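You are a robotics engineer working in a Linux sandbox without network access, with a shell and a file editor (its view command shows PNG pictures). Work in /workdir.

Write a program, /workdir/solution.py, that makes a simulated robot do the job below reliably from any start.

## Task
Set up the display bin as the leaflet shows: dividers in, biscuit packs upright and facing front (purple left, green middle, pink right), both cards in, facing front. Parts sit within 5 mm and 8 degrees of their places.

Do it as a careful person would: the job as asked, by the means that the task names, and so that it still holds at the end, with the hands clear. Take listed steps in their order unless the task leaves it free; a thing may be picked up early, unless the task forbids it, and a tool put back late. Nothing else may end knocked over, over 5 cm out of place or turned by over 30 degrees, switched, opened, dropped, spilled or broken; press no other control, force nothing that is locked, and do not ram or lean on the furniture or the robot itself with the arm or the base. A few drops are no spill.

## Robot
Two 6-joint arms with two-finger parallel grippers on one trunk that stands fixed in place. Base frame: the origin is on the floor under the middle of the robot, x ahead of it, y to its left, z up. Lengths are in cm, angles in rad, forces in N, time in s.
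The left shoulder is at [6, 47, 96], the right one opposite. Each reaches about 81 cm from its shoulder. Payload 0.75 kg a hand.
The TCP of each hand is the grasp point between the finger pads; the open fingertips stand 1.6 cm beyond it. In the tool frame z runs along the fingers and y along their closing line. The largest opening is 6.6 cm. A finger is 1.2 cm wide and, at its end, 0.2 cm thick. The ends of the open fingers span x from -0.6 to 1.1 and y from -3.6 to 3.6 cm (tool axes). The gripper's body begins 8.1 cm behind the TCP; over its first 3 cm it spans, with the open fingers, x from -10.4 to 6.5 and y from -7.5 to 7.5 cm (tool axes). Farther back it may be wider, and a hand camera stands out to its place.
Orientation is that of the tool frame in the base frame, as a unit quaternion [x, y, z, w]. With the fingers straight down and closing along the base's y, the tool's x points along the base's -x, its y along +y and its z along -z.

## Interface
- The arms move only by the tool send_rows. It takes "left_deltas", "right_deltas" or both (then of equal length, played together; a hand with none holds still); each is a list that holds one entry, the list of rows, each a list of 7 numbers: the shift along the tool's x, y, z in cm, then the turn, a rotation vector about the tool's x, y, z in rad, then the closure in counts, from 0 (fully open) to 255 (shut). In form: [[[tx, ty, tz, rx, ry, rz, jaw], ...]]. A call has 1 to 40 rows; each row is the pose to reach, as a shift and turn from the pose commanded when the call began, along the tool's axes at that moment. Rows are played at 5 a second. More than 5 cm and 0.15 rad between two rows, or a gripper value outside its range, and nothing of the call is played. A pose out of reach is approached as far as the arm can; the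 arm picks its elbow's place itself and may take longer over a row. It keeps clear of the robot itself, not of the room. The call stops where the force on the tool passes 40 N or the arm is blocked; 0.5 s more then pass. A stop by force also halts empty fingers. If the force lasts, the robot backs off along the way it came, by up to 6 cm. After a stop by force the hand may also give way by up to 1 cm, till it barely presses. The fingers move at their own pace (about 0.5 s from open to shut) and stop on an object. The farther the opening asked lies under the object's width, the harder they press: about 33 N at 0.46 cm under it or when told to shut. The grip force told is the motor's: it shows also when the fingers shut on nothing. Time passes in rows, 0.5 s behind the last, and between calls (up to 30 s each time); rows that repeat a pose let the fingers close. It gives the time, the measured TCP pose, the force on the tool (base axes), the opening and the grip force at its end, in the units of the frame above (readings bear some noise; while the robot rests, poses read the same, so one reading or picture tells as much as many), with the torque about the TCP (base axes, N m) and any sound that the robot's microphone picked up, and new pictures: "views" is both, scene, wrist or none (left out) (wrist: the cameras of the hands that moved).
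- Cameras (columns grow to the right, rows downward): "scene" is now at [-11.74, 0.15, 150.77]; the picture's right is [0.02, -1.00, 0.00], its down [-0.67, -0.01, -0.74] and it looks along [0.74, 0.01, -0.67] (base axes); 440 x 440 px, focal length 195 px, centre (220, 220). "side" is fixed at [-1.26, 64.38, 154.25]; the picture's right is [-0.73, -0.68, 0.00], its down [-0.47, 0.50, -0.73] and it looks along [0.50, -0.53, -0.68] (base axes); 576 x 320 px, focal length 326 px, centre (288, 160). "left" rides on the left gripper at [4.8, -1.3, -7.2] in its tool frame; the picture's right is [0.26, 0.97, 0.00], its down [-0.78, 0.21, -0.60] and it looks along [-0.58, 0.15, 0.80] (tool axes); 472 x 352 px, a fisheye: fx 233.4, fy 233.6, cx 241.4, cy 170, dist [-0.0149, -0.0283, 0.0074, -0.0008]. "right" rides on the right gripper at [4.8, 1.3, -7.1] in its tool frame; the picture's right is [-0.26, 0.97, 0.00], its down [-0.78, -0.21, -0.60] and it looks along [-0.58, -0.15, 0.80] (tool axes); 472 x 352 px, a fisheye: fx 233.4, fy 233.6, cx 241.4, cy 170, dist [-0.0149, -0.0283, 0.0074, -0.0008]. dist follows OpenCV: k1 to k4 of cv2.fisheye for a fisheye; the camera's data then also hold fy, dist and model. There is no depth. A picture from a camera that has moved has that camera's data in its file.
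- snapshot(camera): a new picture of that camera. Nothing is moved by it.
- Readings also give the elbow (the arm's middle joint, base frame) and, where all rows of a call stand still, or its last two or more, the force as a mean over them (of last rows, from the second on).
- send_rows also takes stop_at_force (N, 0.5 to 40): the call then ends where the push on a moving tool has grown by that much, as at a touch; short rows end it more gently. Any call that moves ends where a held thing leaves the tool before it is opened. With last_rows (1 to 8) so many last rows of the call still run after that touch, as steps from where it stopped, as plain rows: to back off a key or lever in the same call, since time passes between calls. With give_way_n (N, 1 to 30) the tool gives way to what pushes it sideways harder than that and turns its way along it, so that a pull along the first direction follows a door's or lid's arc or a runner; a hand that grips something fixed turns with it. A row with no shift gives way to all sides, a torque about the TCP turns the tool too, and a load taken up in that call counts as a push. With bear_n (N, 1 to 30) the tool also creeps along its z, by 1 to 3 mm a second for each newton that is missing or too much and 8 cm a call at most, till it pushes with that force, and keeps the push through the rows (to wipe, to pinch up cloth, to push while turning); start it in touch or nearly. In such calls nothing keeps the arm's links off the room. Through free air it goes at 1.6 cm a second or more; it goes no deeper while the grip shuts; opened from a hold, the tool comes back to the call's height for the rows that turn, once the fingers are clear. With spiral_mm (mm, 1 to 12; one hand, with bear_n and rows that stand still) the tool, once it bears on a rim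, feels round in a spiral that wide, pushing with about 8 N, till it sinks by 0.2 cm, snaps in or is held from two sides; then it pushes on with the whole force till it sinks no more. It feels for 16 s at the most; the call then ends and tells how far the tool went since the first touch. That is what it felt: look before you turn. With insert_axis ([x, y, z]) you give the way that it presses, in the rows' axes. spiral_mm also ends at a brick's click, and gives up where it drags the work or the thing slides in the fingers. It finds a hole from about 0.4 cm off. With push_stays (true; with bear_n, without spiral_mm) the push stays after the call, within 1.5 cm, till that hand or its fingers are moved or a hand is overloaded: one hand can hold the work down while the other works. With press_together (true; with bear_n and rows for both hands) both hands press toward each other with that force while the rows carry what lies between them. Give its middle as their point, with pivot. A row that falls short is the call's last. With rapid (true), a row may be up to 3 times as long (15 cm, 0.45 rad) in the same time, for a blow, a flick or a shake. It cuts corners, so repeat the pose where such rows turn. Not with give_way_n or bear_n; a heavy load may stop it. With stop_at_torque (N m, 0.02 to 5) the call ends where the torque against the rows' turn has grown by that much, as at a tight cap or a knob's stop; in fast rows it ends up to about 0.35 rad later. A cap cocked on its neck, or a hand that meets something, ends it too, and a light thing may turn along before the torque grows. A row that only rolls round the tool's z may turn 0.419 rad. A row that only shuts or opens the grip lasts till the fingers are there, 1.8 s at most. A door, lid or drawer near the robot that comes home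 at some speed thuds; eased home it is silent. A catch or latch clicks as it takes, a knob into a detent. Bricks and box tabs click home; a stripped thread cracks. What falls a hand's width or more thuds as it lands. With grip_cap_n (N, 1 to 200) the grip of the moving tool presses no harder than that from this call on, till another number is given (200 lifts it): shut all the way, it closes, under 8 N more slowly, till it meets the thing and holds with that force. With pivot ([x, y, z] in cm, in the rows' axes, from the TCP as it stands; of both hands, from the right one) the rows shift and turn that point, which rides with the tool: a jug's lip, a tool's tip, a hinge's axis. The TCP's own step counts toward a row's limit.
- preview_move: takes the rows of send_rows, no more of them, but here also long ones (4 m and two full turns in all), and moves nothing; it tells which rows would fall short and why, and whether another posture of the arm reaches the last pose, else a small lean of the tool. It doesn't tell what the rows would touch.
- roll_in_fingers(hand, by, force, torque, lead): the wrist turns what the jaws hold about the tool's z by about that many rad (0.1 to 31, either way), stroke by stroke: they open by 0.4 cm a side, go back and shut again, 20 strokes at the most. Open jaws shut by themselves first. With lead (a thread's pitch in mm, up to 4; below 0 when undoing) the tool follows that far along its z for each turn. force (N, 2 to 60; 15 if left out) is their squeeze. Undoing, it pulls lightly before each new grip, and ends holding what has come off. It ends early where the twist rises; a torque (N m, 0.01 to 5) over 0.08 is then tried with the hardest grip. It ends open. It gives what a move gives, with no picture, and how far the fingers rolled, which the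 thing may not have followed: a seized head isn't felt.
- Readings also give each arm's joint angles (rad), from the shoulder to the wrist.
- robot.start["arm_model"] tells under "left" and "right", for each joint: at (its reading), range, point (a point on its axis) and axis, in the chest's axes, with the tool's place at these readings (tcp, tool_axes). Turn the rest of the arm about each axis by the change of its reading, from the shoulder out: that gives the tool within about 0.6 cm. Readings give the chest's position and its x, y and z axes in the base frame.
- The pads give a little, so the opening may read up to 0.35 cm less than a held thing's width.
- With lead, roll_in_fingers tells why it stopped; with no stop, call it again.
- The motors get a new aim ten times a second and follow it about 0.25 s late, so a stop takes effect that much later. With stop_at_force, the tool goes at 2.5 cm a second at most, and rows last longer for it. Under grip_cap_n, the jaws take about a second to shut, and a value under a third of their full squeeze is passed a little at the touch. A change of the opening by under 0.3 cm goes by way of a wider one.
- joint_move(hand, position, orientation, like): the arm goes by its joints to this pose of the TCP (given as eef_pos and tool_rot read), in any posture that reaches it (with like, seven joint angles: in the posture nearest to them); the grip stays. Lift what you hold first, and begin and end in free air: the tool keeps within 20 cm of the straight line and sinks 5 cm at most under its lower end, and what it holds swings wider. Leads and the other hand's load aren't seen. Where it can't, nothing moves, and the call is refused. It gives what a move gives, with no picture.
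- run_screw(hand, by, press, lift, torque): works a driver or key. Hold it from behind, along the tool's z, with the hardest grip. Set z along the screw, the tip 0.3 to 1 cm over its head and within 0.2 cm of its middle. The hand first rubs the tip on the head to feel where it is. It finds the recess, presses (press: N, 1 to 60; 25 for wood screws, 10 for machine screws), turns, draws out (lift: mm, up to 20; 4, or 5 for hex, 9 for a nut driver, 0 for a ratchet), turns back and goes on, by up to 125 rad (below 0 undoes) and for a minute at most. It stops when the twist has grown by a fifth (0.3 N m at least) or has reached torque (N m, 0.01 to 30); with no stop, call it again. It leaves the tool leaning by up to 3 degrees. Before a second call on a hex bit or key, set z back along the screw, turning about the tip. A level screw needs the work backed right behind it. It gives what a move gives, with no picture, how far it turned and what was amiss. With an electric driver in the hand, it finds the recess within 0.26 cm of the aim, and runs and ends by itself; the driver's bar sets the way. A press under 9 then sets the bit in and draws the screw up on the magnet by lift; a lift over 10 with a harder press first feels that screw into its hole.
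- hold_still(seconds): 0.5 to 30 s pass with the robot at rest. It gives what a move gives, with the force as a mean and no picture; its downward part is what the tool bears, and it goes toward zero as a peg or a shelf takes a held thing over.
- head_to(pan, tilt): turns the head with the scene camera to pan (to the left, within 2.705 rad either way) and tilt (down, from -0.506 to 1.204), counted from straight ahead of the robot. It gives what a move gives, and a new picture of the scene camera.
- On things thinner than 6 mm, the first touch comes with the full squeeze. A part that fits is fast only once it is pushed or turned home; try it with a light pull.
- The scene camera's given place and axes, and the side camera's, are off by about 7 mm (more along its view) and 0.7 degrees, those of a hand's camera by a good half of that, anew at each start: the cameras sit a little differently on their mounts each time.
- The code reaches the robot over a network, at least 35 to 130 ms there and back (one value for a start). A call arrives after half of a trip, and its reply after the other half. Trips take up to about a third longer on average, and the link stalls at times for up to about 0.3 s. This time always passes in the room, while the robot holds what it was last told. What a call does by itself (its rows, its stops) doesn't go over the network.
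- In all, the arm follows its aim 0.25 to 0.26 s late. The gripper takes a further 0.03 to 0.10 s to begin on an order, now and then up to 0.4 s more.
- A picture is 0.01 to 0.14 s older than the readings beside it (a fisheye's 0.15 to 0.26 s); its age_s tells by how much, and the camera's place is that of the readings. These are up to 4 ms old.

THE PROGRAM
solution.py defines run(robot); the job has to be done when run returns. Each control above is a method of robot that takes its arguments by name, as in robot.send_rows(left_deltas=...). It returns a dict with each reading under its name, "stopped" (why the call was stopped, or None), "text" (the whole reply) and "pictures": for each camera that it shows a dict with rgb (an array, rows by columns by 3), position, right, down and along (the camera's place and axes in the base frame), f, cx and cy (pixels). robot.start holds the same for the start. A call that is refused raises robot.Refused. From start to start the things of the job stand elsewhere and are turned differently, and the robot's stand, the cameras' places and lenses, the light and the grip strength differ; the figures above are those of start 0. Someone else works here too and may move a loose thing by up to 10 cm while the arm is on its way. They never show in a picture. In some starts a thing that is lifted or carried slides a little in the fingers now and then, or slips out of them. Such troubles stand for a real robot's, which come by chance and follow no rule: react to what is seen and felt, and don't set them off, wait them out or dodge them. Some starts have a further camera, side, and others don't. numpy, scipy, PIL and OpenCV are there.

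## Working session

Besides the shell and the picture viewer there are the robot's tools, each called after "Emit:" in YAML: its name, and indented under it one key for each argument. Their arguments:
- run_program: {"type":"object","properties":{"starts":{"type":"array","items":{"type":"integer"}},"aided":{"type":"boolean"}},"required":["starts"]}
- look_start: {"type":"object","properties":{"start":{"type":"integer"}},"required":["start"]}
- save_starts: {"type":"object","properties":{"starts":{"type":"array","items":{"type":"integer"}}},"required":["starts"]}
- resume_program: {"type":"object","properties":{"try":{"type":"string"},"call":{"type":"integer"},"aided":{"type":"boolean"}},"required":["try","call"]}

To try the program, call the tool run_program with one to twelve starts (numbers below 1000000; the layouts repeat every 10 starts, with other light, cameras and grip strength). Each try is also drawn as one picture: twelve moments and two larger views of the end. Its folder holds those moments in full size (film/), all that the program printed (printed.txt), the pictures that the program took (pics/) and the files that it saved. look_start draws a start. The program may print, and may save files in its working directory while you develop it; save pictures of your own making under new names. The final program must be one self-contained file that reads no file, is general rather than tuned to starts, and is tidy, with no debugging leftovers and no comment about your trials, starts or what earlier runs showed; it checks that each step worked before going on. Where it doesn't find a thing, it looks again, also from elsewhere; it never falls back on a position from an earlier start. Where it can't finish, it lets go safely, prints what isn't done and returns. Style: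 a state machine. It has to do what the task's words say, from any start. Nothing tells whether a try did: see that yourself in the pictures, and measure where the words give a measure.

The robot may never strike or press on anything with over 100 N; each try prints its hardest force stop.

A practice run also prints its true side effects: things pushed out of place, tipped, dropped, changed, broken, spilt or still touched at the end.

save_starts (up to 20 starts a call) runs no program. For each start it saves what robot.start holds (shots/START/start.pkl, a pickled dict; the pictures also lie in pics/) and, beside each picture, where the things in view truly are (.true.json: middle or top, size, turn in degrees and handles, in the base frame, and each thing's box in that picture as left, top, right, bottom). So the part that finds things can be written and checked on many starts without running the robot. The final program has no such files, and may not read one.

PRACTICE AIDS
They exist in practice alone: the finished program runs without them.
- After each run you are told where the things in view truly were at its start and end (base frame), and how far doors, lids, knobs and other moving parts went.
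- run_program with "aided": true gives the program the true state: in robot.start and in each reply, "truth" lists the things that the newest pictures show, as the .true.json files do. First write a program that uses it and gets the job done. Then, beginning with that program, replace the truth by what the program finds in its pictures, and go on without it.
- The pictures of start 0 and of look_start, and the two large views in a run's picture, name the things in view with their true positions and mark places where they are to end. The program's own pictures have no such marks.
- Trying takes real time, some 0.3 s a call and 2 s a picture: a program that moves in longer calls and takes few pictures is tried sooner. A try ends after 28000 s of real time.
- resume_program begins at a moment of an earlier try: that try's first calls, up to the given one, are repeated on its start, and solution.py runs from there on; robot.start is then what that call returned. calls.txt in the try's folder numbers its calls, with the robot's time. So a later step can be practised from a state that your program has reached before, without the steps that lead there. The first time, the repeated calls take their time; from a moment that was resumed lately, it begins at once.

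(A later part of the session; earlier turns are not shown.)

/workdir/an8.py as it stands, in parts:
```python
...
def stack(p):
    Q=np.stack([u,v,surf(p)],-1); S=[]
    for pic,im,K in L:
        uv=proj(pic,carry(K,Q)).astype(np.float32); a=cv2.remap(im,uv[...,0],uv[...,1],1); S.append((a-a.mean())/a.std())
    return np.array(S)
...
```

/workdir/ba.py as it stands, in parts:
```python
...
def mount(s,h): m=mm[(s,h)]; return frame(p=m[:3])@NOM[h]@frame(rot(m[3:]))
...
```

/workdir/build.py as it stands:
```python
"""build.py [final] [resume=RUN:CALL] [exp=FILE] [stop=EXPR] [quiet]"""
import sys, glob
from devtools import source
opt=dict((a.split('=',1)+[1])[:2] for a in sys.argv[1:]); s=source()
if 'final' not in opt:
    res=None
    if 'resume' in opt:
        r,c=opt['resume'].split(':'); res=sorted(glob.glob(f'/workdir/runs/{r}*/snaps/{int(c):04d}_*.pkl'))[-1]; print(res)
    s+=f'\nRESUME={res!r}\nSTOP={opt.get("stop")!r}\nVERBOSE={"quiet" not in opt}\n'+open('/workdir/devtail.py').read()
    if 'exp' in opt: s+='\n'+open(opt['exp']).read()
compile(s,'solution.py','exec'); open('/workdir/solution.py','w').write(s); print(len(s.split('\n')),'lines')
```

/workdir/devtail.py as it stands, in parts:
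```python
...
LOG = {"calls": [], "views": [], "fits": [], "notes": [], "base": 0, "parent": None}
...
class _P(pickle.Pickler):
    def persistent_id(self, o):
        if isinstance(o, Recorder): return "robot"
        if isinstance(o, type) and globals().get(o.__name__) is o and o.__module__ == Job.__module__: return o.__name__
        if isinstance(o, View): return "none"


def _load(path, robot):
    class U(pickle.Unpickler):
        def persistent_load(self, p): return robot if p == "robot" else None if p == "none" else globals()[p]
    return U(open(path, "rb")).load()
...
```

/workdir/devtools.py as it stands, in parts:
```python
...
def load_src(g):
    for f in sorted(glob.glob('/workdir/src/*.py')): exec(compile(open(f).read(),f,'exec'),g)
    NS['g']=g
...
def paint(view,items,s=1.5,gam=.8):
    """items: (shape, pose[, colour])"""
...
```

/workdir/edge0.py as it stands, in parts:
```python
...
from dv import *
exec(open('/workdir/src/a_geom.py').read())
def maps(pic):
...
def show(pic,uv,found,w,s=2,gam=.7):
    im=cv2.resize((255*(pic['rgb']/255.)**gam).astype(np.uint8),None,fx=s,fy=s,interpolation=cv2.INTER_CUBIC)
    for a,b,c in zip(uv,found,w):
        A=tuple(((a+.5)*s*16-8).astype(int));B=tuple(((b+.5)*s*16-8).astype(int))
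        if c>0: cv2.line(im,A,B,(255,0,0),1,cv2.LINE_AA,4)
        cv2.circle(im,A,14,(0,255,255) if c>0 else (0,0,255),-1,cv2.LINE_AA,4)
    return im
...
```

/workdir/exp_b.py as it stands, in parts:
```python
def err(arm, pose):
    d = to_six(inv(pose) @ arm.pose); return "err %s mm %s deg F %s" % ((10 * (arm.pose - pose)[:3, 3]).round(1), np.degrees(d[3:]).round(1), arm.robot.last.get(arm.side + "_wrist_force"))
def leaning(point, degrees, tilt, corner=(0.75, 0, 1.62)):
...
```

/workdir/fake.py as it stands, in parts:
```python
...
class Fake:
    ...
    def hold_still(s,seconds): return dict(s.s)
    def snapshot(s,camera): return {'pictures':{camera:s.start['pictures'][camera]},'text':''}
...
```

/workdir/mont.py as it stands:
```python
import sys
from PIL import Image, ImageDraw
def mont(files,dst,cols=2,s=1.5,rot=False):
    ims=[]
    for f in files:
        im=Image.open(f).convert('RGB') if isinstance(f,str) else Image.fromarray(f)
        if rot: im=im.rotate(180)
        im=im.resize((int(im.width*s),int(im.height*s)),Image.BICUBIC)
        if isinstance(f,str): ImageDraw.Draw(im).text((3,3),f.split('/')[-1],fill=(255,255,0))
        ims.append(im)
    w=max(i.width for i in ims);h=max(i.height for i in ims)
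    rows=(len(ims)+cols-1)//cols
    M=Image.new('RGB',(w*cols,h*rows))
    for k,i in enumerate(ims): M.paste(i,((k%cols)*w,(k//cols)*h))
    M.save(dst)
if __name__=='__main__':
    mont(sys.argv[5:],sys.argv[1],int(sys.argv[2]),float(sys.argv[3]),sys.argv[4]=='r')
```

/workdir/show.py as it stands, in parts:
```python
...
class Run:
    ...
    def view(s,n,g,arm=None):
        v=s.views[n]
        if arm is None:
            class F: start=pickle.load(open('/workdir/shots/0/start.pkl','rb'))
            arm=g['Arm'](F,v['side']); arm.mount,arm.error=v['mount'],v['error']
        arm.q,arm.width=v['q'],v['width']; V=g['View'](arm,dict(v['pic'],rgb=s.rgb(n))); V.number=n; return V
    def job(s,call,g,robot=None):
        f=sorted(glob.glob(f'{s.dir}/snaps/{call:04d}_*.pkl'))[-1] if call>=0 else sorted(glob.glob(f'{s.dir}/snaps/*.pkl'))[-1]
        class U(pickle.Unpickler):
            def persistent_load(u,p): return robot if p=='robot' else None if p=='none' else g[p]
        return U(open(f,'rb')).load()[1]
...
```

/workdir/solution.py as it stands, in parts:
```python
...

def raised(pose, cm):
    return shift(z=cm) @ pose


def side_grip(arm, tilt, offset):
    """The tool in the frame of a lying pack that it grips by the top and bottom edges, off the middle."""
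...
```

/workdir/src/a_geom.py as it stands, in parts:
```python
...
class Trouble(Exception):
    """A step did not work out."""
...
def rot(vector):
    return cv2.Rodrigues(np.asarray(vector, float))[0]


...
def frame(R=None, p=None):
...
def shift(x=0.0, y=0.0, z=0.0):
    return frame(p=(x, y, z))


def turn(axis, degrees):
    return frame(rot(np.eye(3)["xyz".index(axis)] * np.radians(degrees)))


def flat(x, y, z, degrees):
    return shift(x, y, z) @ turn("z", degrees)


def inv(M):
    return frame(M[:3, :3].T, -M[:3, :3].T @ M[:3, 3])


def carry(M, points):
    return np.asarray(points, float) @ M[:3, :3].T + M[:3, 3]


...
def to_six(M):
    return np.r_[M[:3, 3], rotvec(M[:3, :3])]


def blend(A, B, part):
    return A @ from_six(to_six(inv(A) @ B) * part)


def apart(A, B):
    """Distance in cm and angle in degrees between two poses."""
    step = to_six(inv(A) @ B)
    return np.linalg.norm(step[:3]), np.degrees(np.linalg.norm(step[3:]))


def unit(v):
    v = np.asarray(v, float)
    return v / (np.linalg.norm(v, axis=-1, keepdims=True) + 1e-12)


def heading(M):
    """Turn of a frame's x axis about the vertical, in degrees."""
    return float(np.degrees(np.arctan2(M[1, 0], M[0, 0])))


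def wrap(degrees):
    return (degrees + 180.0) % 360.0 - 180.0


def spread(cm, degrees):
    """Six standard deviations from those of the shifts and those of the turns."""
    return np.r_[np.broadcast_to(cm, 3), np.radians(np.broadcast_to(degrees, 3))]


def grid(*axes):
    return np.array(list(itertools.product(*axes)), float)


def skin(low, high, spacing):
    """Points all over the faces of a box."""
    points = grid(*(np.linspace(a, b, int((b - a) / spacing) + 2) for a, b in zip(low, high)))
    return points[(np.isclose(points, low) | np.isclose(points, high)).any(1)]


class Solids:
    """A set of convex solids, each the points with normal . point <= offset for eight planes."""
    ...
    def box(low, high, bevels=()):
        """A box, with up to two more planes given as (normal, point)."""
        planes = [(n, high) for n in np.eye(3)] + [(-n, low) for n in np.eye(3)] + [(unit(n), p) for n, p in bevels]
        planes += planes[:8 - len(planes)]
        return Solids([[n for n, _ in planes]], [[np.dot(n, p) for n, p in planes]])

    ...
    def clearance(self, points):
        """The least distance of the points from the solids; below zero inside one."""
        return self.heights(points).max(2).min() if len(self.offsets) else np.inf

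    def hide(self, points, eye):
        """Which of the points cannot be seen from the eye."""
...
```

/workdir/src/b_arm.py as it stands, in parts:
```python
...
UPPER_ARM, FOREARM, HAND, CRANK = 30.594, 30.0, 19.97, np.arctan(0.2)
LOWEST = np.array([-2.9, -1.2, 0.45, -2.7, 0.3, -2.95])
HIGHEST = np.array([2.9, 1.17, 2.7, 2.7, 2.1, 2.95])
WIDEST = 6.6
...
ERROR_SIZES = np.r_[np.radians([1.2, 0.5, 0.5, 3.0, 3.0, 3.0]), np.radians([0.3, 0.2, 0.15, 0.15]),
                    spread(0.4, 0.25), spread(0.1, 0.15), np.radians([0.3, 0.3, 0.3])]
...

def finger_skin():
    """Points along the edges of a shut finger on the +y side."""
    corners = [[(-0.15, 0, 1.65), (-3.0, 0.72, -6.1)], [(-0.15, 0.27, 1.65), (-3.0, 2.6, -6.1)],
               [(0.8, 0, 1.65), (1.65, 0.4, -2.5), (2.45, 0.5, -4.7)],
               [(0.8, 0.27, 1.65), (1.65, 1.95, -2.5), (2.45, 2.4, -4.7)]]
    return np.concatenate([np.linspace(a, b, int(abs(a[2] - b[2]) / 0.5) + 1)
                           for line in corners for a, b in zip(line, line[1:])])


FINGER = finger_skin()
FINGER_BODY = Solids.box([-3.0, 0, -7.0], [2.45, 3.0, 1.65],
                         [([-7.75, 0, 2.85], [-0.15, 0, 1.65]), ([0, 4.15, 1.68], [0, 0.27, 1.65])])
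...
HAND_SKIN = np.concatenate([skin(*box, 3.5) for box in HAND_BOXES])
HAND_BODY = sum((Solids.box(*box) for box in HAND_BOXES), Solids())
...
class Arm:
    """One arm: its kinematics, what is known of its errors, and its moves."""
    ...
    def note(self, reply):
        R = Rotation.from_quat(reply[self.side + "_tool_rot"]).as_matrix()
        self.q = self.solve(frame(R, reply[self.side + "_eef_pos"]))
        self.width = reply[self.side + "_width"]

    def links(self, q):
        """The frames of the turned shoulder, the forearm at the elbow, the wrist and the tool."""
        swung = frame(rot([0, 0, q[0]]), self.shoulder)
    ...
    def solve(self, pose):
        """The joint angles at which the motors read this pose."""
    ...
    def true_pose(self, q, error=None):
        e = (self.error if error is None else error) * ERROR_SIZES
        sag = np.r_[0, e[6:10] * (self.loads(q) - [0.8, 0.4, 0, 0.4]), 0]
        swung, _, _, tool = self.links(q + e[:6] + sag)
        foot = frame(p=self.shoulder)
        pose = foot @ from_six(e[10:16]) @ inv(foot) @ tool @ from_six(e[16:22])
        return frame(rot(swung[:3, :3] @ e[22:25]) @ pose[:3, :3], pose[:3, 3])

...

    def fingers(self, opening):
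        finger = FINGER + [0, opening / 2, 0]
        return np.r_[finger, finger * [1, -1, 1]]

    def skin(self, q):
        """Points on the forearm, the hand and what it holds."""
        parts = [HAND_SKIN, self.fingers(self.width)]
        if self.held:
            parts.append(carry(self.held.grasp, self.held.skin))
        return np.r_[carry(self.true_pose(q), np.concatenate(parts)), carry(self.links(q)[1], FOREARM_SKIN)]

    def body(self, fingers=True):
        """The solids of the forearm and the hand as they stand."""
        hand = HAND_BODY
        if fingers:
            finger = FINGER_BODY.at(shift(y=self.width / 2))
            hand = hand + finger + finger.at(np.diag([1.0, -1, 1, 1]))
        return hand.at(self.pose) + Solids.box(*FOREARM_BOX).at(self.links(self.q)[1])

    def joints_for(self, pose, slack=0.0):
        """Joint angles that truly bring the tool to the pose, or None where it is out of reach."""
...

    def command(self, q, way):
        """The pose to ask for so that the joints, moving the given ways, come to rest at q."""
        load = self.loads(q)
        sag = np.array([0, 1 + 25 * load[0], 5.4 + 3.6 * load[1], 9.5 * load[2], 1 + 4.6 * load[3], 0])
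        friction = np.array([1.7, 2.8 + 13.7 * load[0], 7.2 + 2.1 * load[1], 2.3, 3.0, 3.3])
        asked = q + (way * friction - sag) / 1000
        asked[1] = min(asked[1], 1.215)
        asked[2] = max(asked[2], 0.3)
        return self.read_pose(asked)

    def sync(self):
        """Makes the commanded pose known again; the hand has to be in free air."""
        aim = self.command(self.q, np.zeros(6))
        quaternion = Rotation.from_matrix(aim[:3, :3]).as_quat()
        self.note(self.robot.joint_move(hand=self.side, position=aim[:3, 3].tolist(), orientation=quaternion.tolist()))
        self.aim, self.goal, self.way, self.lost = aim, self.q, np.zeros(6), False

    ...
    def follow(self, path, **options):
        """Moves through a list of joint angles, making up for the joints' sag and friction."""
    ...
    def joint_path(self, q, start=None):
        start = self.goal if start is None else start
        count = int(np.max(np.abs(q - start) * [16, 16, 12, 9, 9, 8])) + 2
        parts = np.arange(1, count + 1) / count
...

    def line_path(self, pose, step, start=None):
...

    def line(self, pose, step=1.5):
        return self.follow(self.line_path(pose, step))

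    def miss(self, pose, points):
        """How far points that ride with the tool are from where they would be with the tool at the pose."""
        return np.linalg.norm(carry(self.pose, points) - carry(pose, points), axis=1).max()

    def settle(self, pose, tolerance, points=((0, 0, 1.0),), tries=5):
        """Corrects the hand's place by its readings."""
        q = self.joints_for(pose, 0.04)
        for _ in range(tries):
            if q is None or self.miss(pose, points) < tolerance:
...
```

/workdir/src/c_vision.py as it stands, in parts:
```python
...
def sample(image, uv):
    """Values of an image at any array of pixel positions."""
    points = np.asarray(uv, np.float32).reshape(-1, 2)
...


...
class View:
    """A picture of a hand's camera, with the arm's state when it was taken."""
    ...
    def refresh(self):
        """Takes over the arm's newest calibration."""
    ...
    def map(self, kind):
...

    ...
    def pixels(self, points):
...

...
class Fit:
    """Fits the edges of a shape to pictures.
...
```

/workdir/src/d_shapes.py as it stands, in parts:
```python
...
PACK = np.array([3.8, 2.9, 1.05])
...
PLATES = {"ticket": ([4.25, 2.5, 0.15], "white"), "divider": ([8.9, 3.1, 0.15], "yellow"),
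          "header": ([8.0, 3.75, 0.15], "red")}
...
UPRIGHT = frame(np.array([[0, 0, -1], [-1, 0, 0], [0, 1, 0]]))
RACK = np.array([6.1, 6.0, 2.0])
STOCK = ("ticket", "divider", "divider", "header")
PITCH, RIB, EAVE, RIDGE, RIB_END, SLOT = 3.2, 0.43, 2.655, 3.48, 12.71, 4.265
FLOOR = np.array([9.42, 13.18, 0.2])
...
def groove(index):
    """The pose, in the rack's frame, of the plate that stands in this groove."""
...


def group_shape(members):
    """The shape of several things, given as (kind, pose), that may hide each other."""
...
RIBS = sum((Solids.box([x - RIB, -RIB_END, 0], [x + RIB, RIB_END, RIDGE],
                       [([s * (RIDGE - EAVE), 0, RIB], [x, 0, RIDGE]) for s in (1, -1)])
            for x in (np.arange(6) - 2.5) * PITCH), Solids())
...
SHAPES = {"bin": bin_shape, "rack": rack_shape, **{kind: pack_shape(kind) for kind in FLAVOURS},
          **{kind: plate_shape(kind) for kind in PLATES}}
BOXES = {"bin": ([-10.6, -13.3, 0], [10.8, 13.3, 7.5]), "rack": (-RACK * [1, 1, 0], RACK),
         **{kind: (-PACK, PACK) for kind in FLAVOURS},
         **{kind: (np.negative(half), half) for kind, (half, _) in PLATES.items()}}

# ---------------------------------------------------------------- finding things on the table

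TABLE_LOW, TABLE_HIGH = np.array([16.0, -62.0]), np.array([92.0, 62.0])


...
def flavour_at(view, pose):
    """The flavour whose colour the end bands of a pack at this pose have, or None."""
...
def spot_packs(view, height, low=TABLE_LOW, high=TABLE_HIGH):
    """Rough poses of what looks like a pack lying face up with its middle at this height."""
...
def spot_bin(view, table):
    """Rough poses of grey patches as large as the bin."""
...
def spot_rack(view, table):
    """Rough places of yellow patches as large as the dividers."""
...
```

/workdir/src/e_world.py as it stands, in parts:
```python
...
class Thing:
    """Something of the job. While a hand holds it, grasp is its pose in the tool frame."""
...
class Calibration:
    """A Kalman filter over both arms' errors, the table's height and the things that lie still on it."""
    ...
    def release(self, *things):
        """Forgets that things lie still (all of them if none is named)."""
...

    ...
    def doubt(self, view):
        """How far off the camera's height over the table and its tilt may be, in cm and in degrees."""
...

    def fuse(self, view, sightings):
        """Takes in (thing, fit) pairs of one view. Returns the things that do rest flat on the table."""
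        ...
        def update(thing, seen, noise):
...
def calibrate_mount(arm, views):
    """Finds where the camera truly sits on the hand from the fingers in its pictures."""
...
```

View /workdir/v/b.png

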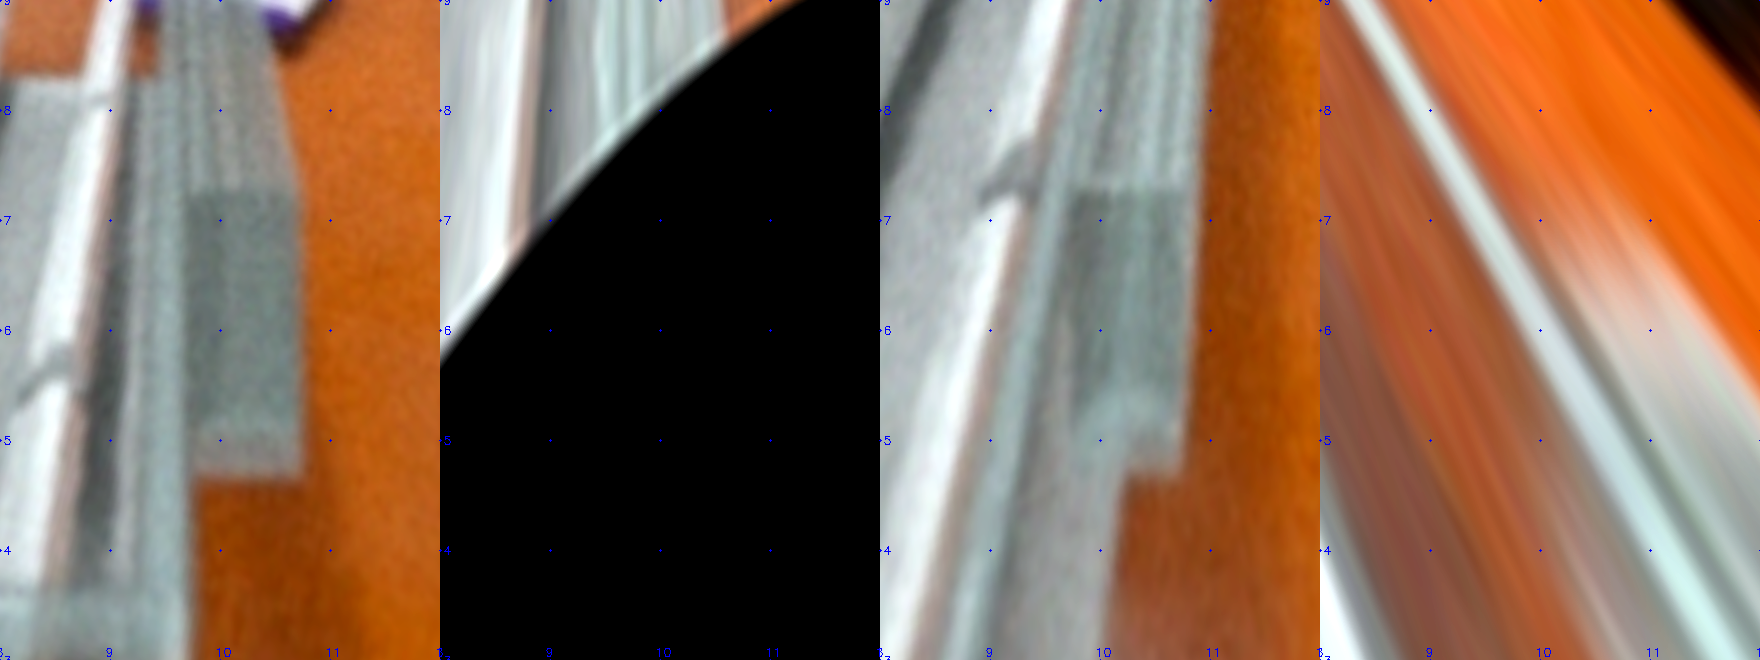

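View /workdir/v/c.png

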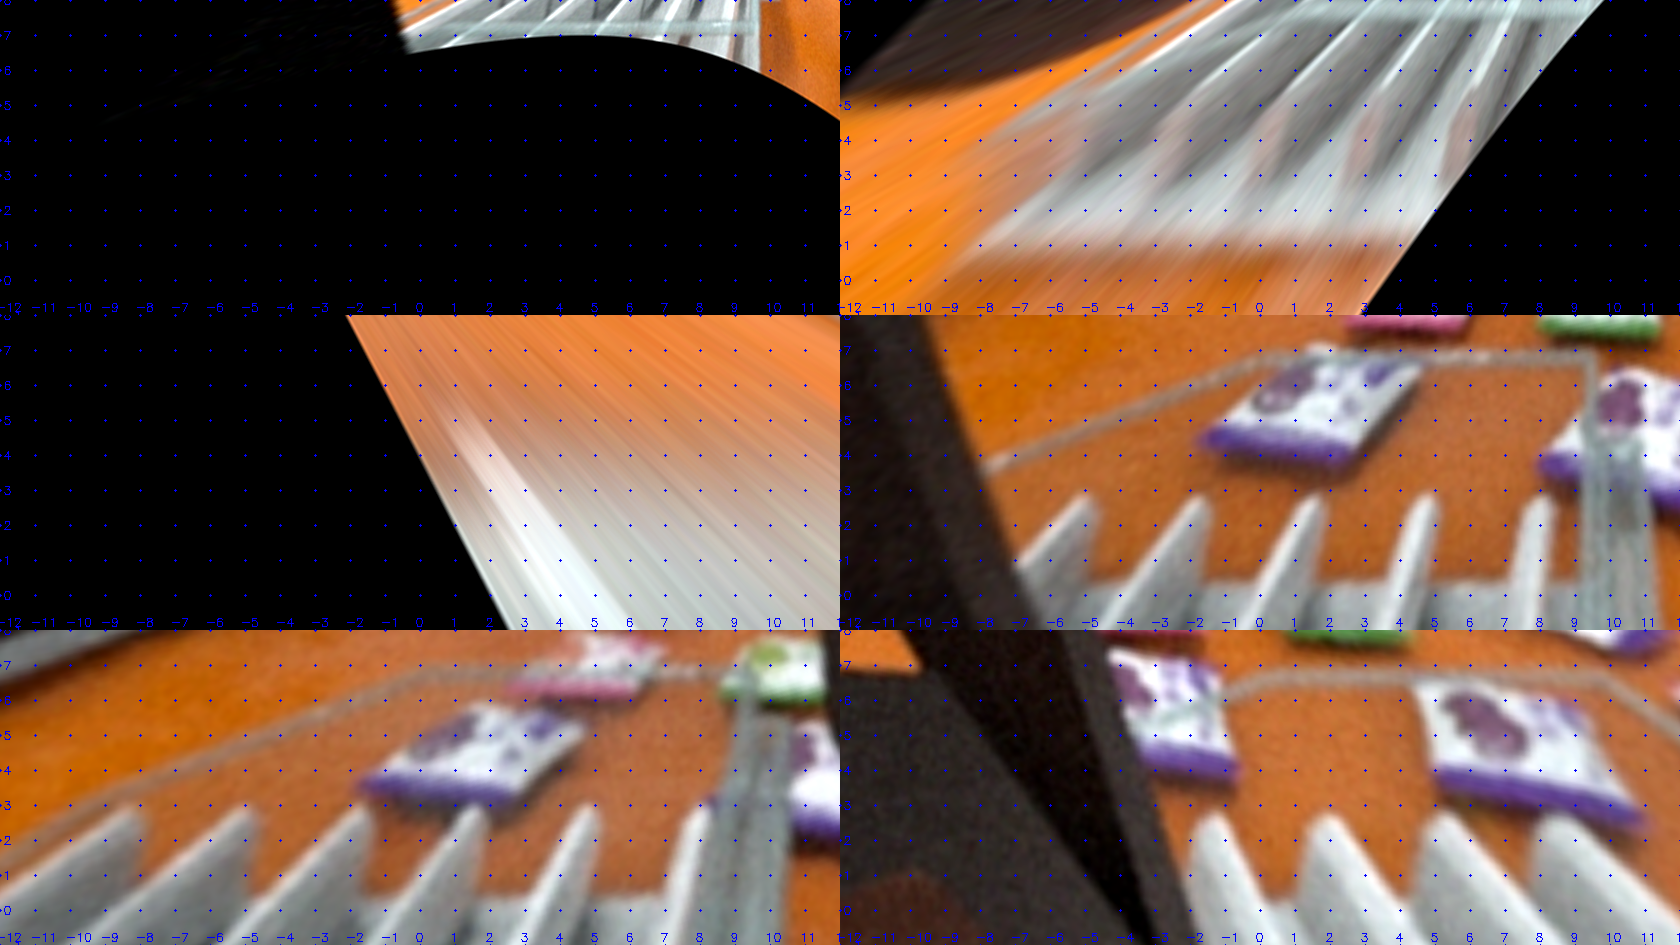

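```bash
cd /workdir
cat > t10.py <<'E'
from show import *
load_src(globals())
r=Run('016_start0'); job=r.job(-1,globals()); room=job.room
shape = group_shape([("rack", np.eye(4))] + [(STOCK[index], groove(index)) for index in range(4)])
ims=[]
for n,g in ((136,flat(73.5,-36.1,74.16,-1.3)),(150,flat(68.6,-36,74.16,-1.3))):
    v=r.view(n,globals(),room.right)
    ims.append(paint(v,[(shape,g)],2)[::-1,::-1])
    for sig in (spread([2,2,.2],[.5,.5,10]),spread([2,2,.5],[2,2,10])):
        f=Fit(shape,[v],g,sig,(14,10,7,5,3,3)); print(n,f.score,f.count,to_six(f.pose))
    ims.append(paint(v,[(shape,f.pose)],2)[::-1,::-1])
mont(ims,'/workdir/v/b.png',2,1)
E
python t10.py; cat runs/016_start0/*.txt | grep -i -E "divider|header|ticket" | head; ls runs/016_start0
```

```text
136 0.6263829665564595 213 [ 73.52 -36.15  74.42   0.     0.01  -0.02]
136 0.6598785764353287 207 [ 73.4  -36.26  74.59  -0.02   0.03  -0.02]
150 0.3667622968554497 240 [ 68.46 -35.92  74.19  -0.    -0.    -0.06]
150 0.5714142813748522 253 [ 68.74 -36.11  74.02  -0.    -0.05  -0.02]
calls.txt
film
film.png
log.pkl
pics
printed.txt
snaps
solution.py
```

View /workdir/v/b.png

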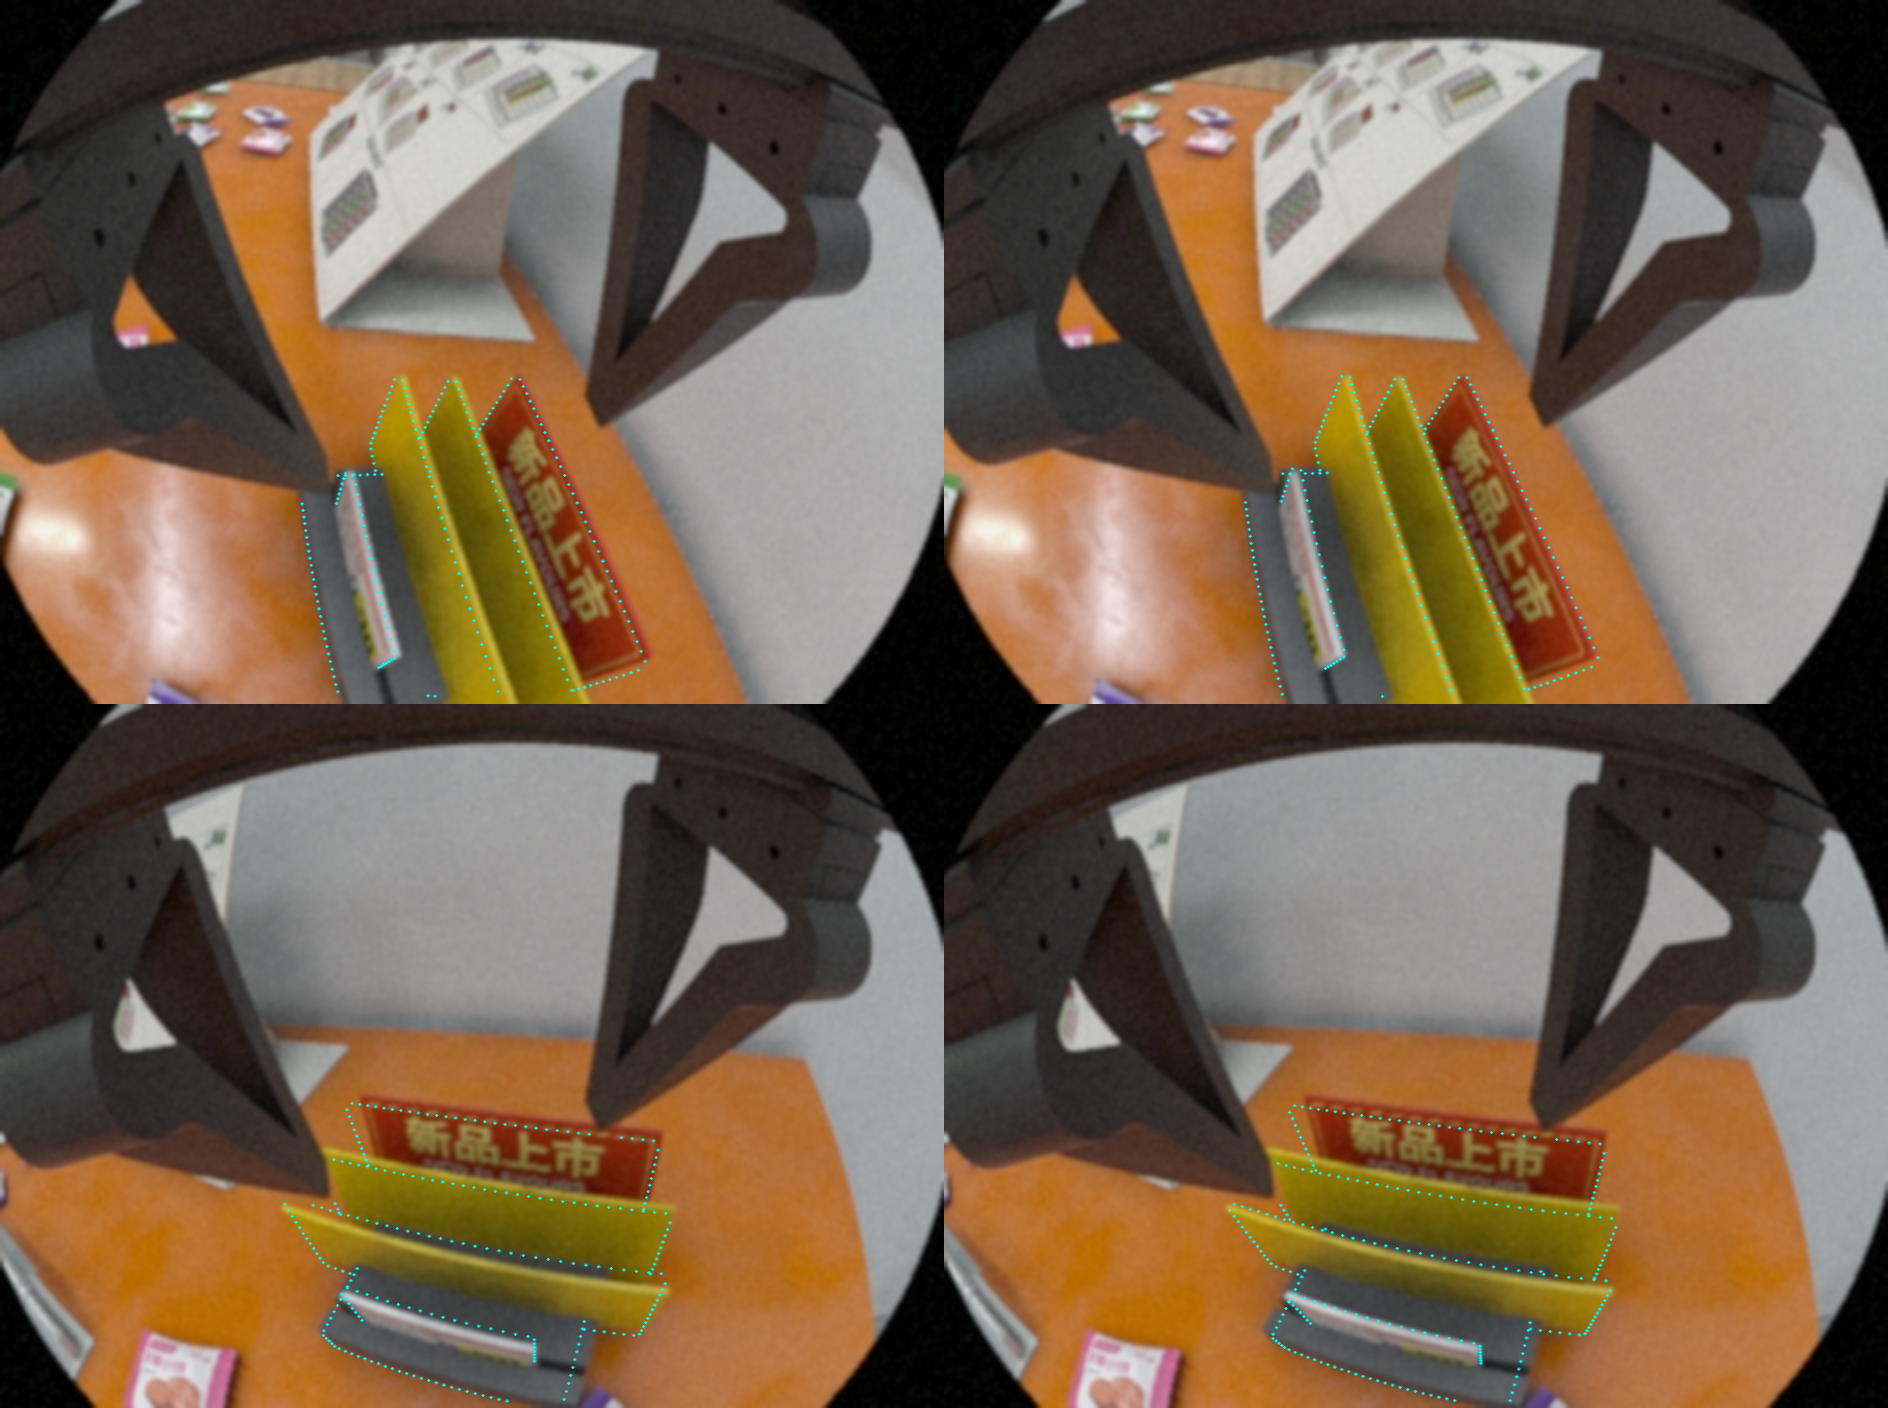

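```bash
cd /workdir; python - <<'E'
import re
def sub(f,a,b,n=1):
    s=open(f).read(); assert a in s,(f,a); open(f,'w').write(s.replace(a,b,n))
# ---- arm
sub('src/b_arm.py','''    def command(self, q, way):''','''    def reserve(self, pose):
        """About how many cm the pose lies inside the arm's reach; below zero outside it."""
        q = self.solve(pose) - self.error[:6] * ERROR_SIZES[:6]
        wrist = np.linalg.norm(pose[:3, 3] - HAND * pose[:3, 2] - self.shoulder)
        return min(59.8 - wrist, 30 * (HIGHEST - q).min(), 30 * np.delete(q - LOWEST, 2).min())

    def command(self, q, way):''')
sub('src/b_arm.py','''    def line(self, pose, step=1.5):
        return self.follow(self.line_path(pose, step))
''','''    def line(self, pose, step=1.5):
        if not self.follow(self.line_path(pose, step)):
            raise Trouble(f"the {self.side} hand was stopped")

    def haul(self, pose):
        """Goes to the pose against a steady drag, asking for as much more as the hand has lagged."""
        start = self.pose
        for part in [*np.linspace(0, 1, int(apart(start, pose)[0] / 1.5) + 2)[1:], 1]:
            lag = np.clip((self.true_pose(self.goal) - self.pose)[:3, 3], -1.5, 1.5)
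            self.line(shift(*lag) @ blend(start, pose, part), 0.5)
''')
sub('src/b_arm.py','''    def fingers(self, opening):
        finger = FINGER + [0, opening / 2, 0]
        return np.r_[finger, finger * [1, -1, 1]]

''','')
sub('src/b_arm.py','self.fingers(self.width)','fingers(self.width)')
sub('src/b_arm.py','''def finger_skin():
    """Points along the edges of a shut finger on the +y side."""''','''def finger_skin(spacing):
    """Points along the edges of a shut finger on the +y side."""''')
sub('src/b_arm.py','int(abs(a[2] - b[2]) / 0.5) + 1)','int(abs(a[2] - b[2]) / spacing) + 1)')
sub('src/b_arm.py','''FINGER = finger_skin()
''','''def fingers(opening, finger=finger_skin(0.5)):
    return np.r_[finger + [0, opening / 2, 0], (finger + [0, opening / 2, 0]) * [1, -1, 1]]


''')
sub('src/b_arm.py','''    def body(self, fingers=True):
        """The solids of the forearm and the hand as they stand."""
        hand = HAND_BODY
        if fingers:
            finger = FINGER_BODY.at(shift(y=self.width / 2))
            hand = hand + finger + finger.at(np.diag([1.0, -1, 1, 1]))
''','''    def body(self):
        """The solids of the forearm and the hand as they stand."""
        finger = FINGER_BODY.at(shift(y=self.width / 2))
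        hand = HAND_BODY + finger + finger.at(np.diag([1.0, -1, 1, 1]))
''')
sub('src/b_arm.py','''        self.width = reply[self.side + "_width"]
''','''        self.width = reply[self.side + "_width"]
        if self.held:
            self.held.pose = self.pose @ self.held.grasp
''')
sub('src/a_geom.py','''def inv(M):''','''def raised(pose, cm):
    return shift(z=cm) @ pose


def inv(M):''')
# ---- shapes
sub('src/d_shapes.py','''

# ---------------------------------------------------------------- finding things on the table
''','''

class Place:
    """A place in the bin: what goes there, its pose in the bin's frame, and how high it is lifted to get in."""

    def __init__(self, kind, name, x, y, foot, entry, degrees=0):
        self.kind, self.name, self.entry = kind, name, entry - foot
        self.seat = flat(x, y, foot + BOXES[kind][1][1], degrees) @ UPRIGHT


# In the leaflet's order; each column is filled from the back.
PLACES = [Place("divider", "left divider", 0, SLOT, FLOOR[2], RIDGE, -90),
          Place("divider", "right divider", 0, -SLOT, FLOOR[2], RIDGE, -90),
          *(Place(flavour, f"{flavour} pack {row + 1}", (row - 2) * PITCH, (1 - column) * 2 * SLOT, FLOOR[2], 6.6)
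            for column, flavour in enumerate(FLAVOURS) for row in range(4, -1, -1)),
          Place("ticket", "price ticket", -9.9, 0, 0.5, 3.9),
          Place("header", "header card", 9.9, 0, 5.0, 7.25)]


# ---------------------------------------------------------------- finding things on the table
''')
E
cat > src/f_room.py <<'E'
# ---------------------------------------------------------------- the room

TABLE = 74.0
# The robot's own platform, and the space behind the bin in which the leaflet stands.
FURNITURE = Solids.box([-60, -80, 0], [17.5, 80, 83.5]) + Solids.box([67, -19, 0], [100, 25, 100])
# Joint angles of the left arm; the right arm takes their mirror image.
HOME = (-0.1, -0.25, 2.0, 0.0, 1.25, 0.0)
SURVEY = ((-0.02, 0.45, 1.33, -0.02, 0.66, -2.36), (-0.1, 0.61, 1.02, -0.35, 1.16, -1.65),
          (-0.23, 0.1, 1.94, -0.69, 0.73, -1.63), (-0.67, 0.58, 1.12, -0.54, 1.6, -0.6),
          (-0.36, 0.12, 1.77, -0.02, 1.72, 0.7), (-0.6, 0.33, 1.65, 0.47, 1.6, 1.39),
          (-0.25, 0.68, 0.94, 0.65, 1.33, 2.21), (-0.51, 0.22, 1.73, 0.6, 0.75, 2.25))
# The line of sight, in the tool frame, that runs through the free part of a hand's picture.
SIGHT = unit([-0.25, 0, 1])


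def posture(arm, joints):
    return np.multiply(joints, [arm.sign, 1, 1, arm.sign, 1, arm.sign])


def effort(q, start):
    return float(np.linalg.norm((q - start) * [2, 2, 1.5, 0.7, 0.7, 0.5]))


def solids_of(things, without=()):
    return sum((thing.solids for thing in things if thing and thing not in without), Solids())


class Room:
    """Where everything is, and how the arms get about and look at it."""

    def __init__(self, robot):
        self.robot = robot
        self.arms = self.left, self.right = [Arm(robot, side) for side in ("left", "right")]
        self.calibration = Calibration(self.arms, TABLE)
        self.bin = self.rack = None
        self.packs, self.stock, self.placed = [], {}, {}

    @property
    def table(self):
        return self.calibration.table

    def other(self, arm):
        return self.right if arm is self.left else self.left

    def nearer(self, pose):
        return self.left if pose[1, 3] > 0 else self.right

    def clutter(self, without=()):
        """The furniture and everything that stands on the table."""
        return FURNITURE + solids_of([self.bin, self.rack, *self.packs, *self.stock.values(), *self.placed.values()], without)

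    def obstacles(self, arm):
        other = self.other(arm)
        return self.clutter() + Solids.box([0, -150, 0], [200, 150, self.table]) + other.body() + solids_of([other.held])

    def screens(self, arm, without=()):
        """What may stand between the arm's camera and what it looks at."""
        things = [self.rack, *self.stock.values(), *self.placed.values(), self.left.held, self.right.held]
        return self.other(arm).body() + solids_of(things, without)

    # ------------------------------------------------------------ getting about

    def route(self, arm, q):
        """A list of joint angles that leads to q well clear of everything, or None."""
        obstacles, home = self.obstacles(arm), posture(arm, HOME)
        ends = [(arm.skin(end), obstacles.clearance(arm.skin(end))) for end in (arm.goal, q)]

        def clear(point):
            points = arm.skin(point)
            near = min(room + 0.15 * np.linalg.norm(points - end, axis=1).max() for end, room in ends)
            return obstacles.clearance(points) > min(near, 2.5) - 0.3

        def lifted(end, by):
            return [end - [0, by, 0, 0, 0, 0]] if by else []

        for by_home, first, last in sorted(itertools.product((0, 1), (0, 0.15, 0.4), (0, 0.15, 0.4)), key=sum):
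            stops = [arm.goal, *lifted(arm.goal, first), *[home] * by_home, *lifted(q, last), q]
            path = [point for a, b in zip(stops, stops[1:]) for point in arm.joint_path(b, a)]
            if all(map(clear, path)):
                return path
        return None

    def travel(self, arm, q):
        if q is None:
            raise Trouble(f"the {arm.side} hand cannot reach its goal")
        if arm.lost:
            arm.sync()
        other = self.other(arm)
        path = self.route(arm, q) if other.body().clearance(arm.skin(q)) > 1.0 else None
        if path is None and not other.held:
            self.park(other)
            path = self.route(arm, q)
        if path is None:
            raise Trouble(f"the {arm.side} hand has no free way")
        if not arm.follow(path):
            raise Trouble(f"the {arm.side} hand was stopped on its way")

    def go(self, arm, pose):
        self.travel(arm, arm.joints_for(pose, 0.04))

    def park(self, arm):
        home = posture(arm, HOME)
        if arm.lost:
            arm.sync()
        if effort(arm.goal, home) > 0.01:
            arm.follow(self.route(arm, home) or arm.joint_path(home))

    def viewpoints(self, arm, target, toward, distance):
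        """Joint angles from which the camera looks at a target from about the given side, best first."""
        eye, found = arm.mount[:3, 3], []
        sight = unit(SIGHT - [0, eye[1] / distance, 0])
        base = np.stack([unit(np.cross([0, 1, 0], sight)), unit(np.cross(sight, np.cross([0, 1, 0], sight))), sight])
        toward = unit(toward)
        across = unit(np.cross([0.01, 0, 1], toward))
        for a, b in grid(*[np.arange(-2, 3) * 0.22] * 2):
            back = unit(toward + a * across + b * np.cross(toward, across))
            down = unit(back * back[2] - [0.01, 0, 1])
            for roll in np.radians(np.arange(-180, 180, 20)):
                R = rot(back * roll) @ np.stack([down, np.cross(-back, down), -back], 1) @ base
                pose = frame(R, target + distance * back - R @ eye)
                if arm.reserve(pose) > 1.0:
                    found.append((4 * np.hypot(a, b) + 0.2 * effort(arm.solve(pose), arm.goal), pose))
        obstacles, hand = self.obstacles(arm), self.other(arm).body()
        for _, pose in sorted(found, key=lambda pair: pair[0]):
            q = arm.joints_for(pose)
            if (q is not None and obstacles.clearance(arm.skin(q)) > 2.0
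                    and not hand.hide(target[None], carry(pose, eye))[0]):
                yield q

    def look(self, arm):
        arm.note(self.robot.hold_still(seconds=0.5))
        return View(arm, self.robot.snapshot(camera=arm.side)["pictures"][arm.side])

    def look_at(self, arm, target, toward, distance):
        """Moves the camera to see a target from about the given side, and takes a picture."""
        arm.opening = WIDEST
        for q in itertools.islice(self.viewpoints(arm, np.asarray(target), toward, distance), 6):
            if self.route(arm, q):
                self.travel(arm, q)
                return self.look(arm)
        raise Trouble(f"the {arm.side} camera finds no place to look from")

    # ------------------------------------------------------------ reading pictures

    def observe(self, view):
        """Updates what lies on the table, and the calibration, from one picture. Returns what was seen."""
        view.refresh()
        sightings = self.sight_packs(view)
        seen = self.calibration.fuse(view, sightings) if sightings else []
        for pack in list(self.packs):
            if pack in seen:
                pack.credit = min(pack.credit + 1, 2)
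            elif self.should_show(view, pack) or pack.credit == 0:
                pack.credit -= 1
                if pack.credit <= 0:
                    self.forget(pack)
        fit = self.sight_bin(view)
        if fit:
            self.bin = self.bin or Thing("bin", fit.pose)
            seen += self.calibration.fuse(view, [(self.bin, fit)])
        self.follow_bin()
        return seen

    def forget(self, pack):
        self.calibration.release(pack)
        if pack in self.packs:
            self.packs.remove(pack)

    def should_show(self, view, thing):
        corners = carry(thing.pose, grid([-4.5, 0, 4.5], [-3.5, 0, 3.5], [0.5]))
        line = view.eye - thing.pose[:3, 3]
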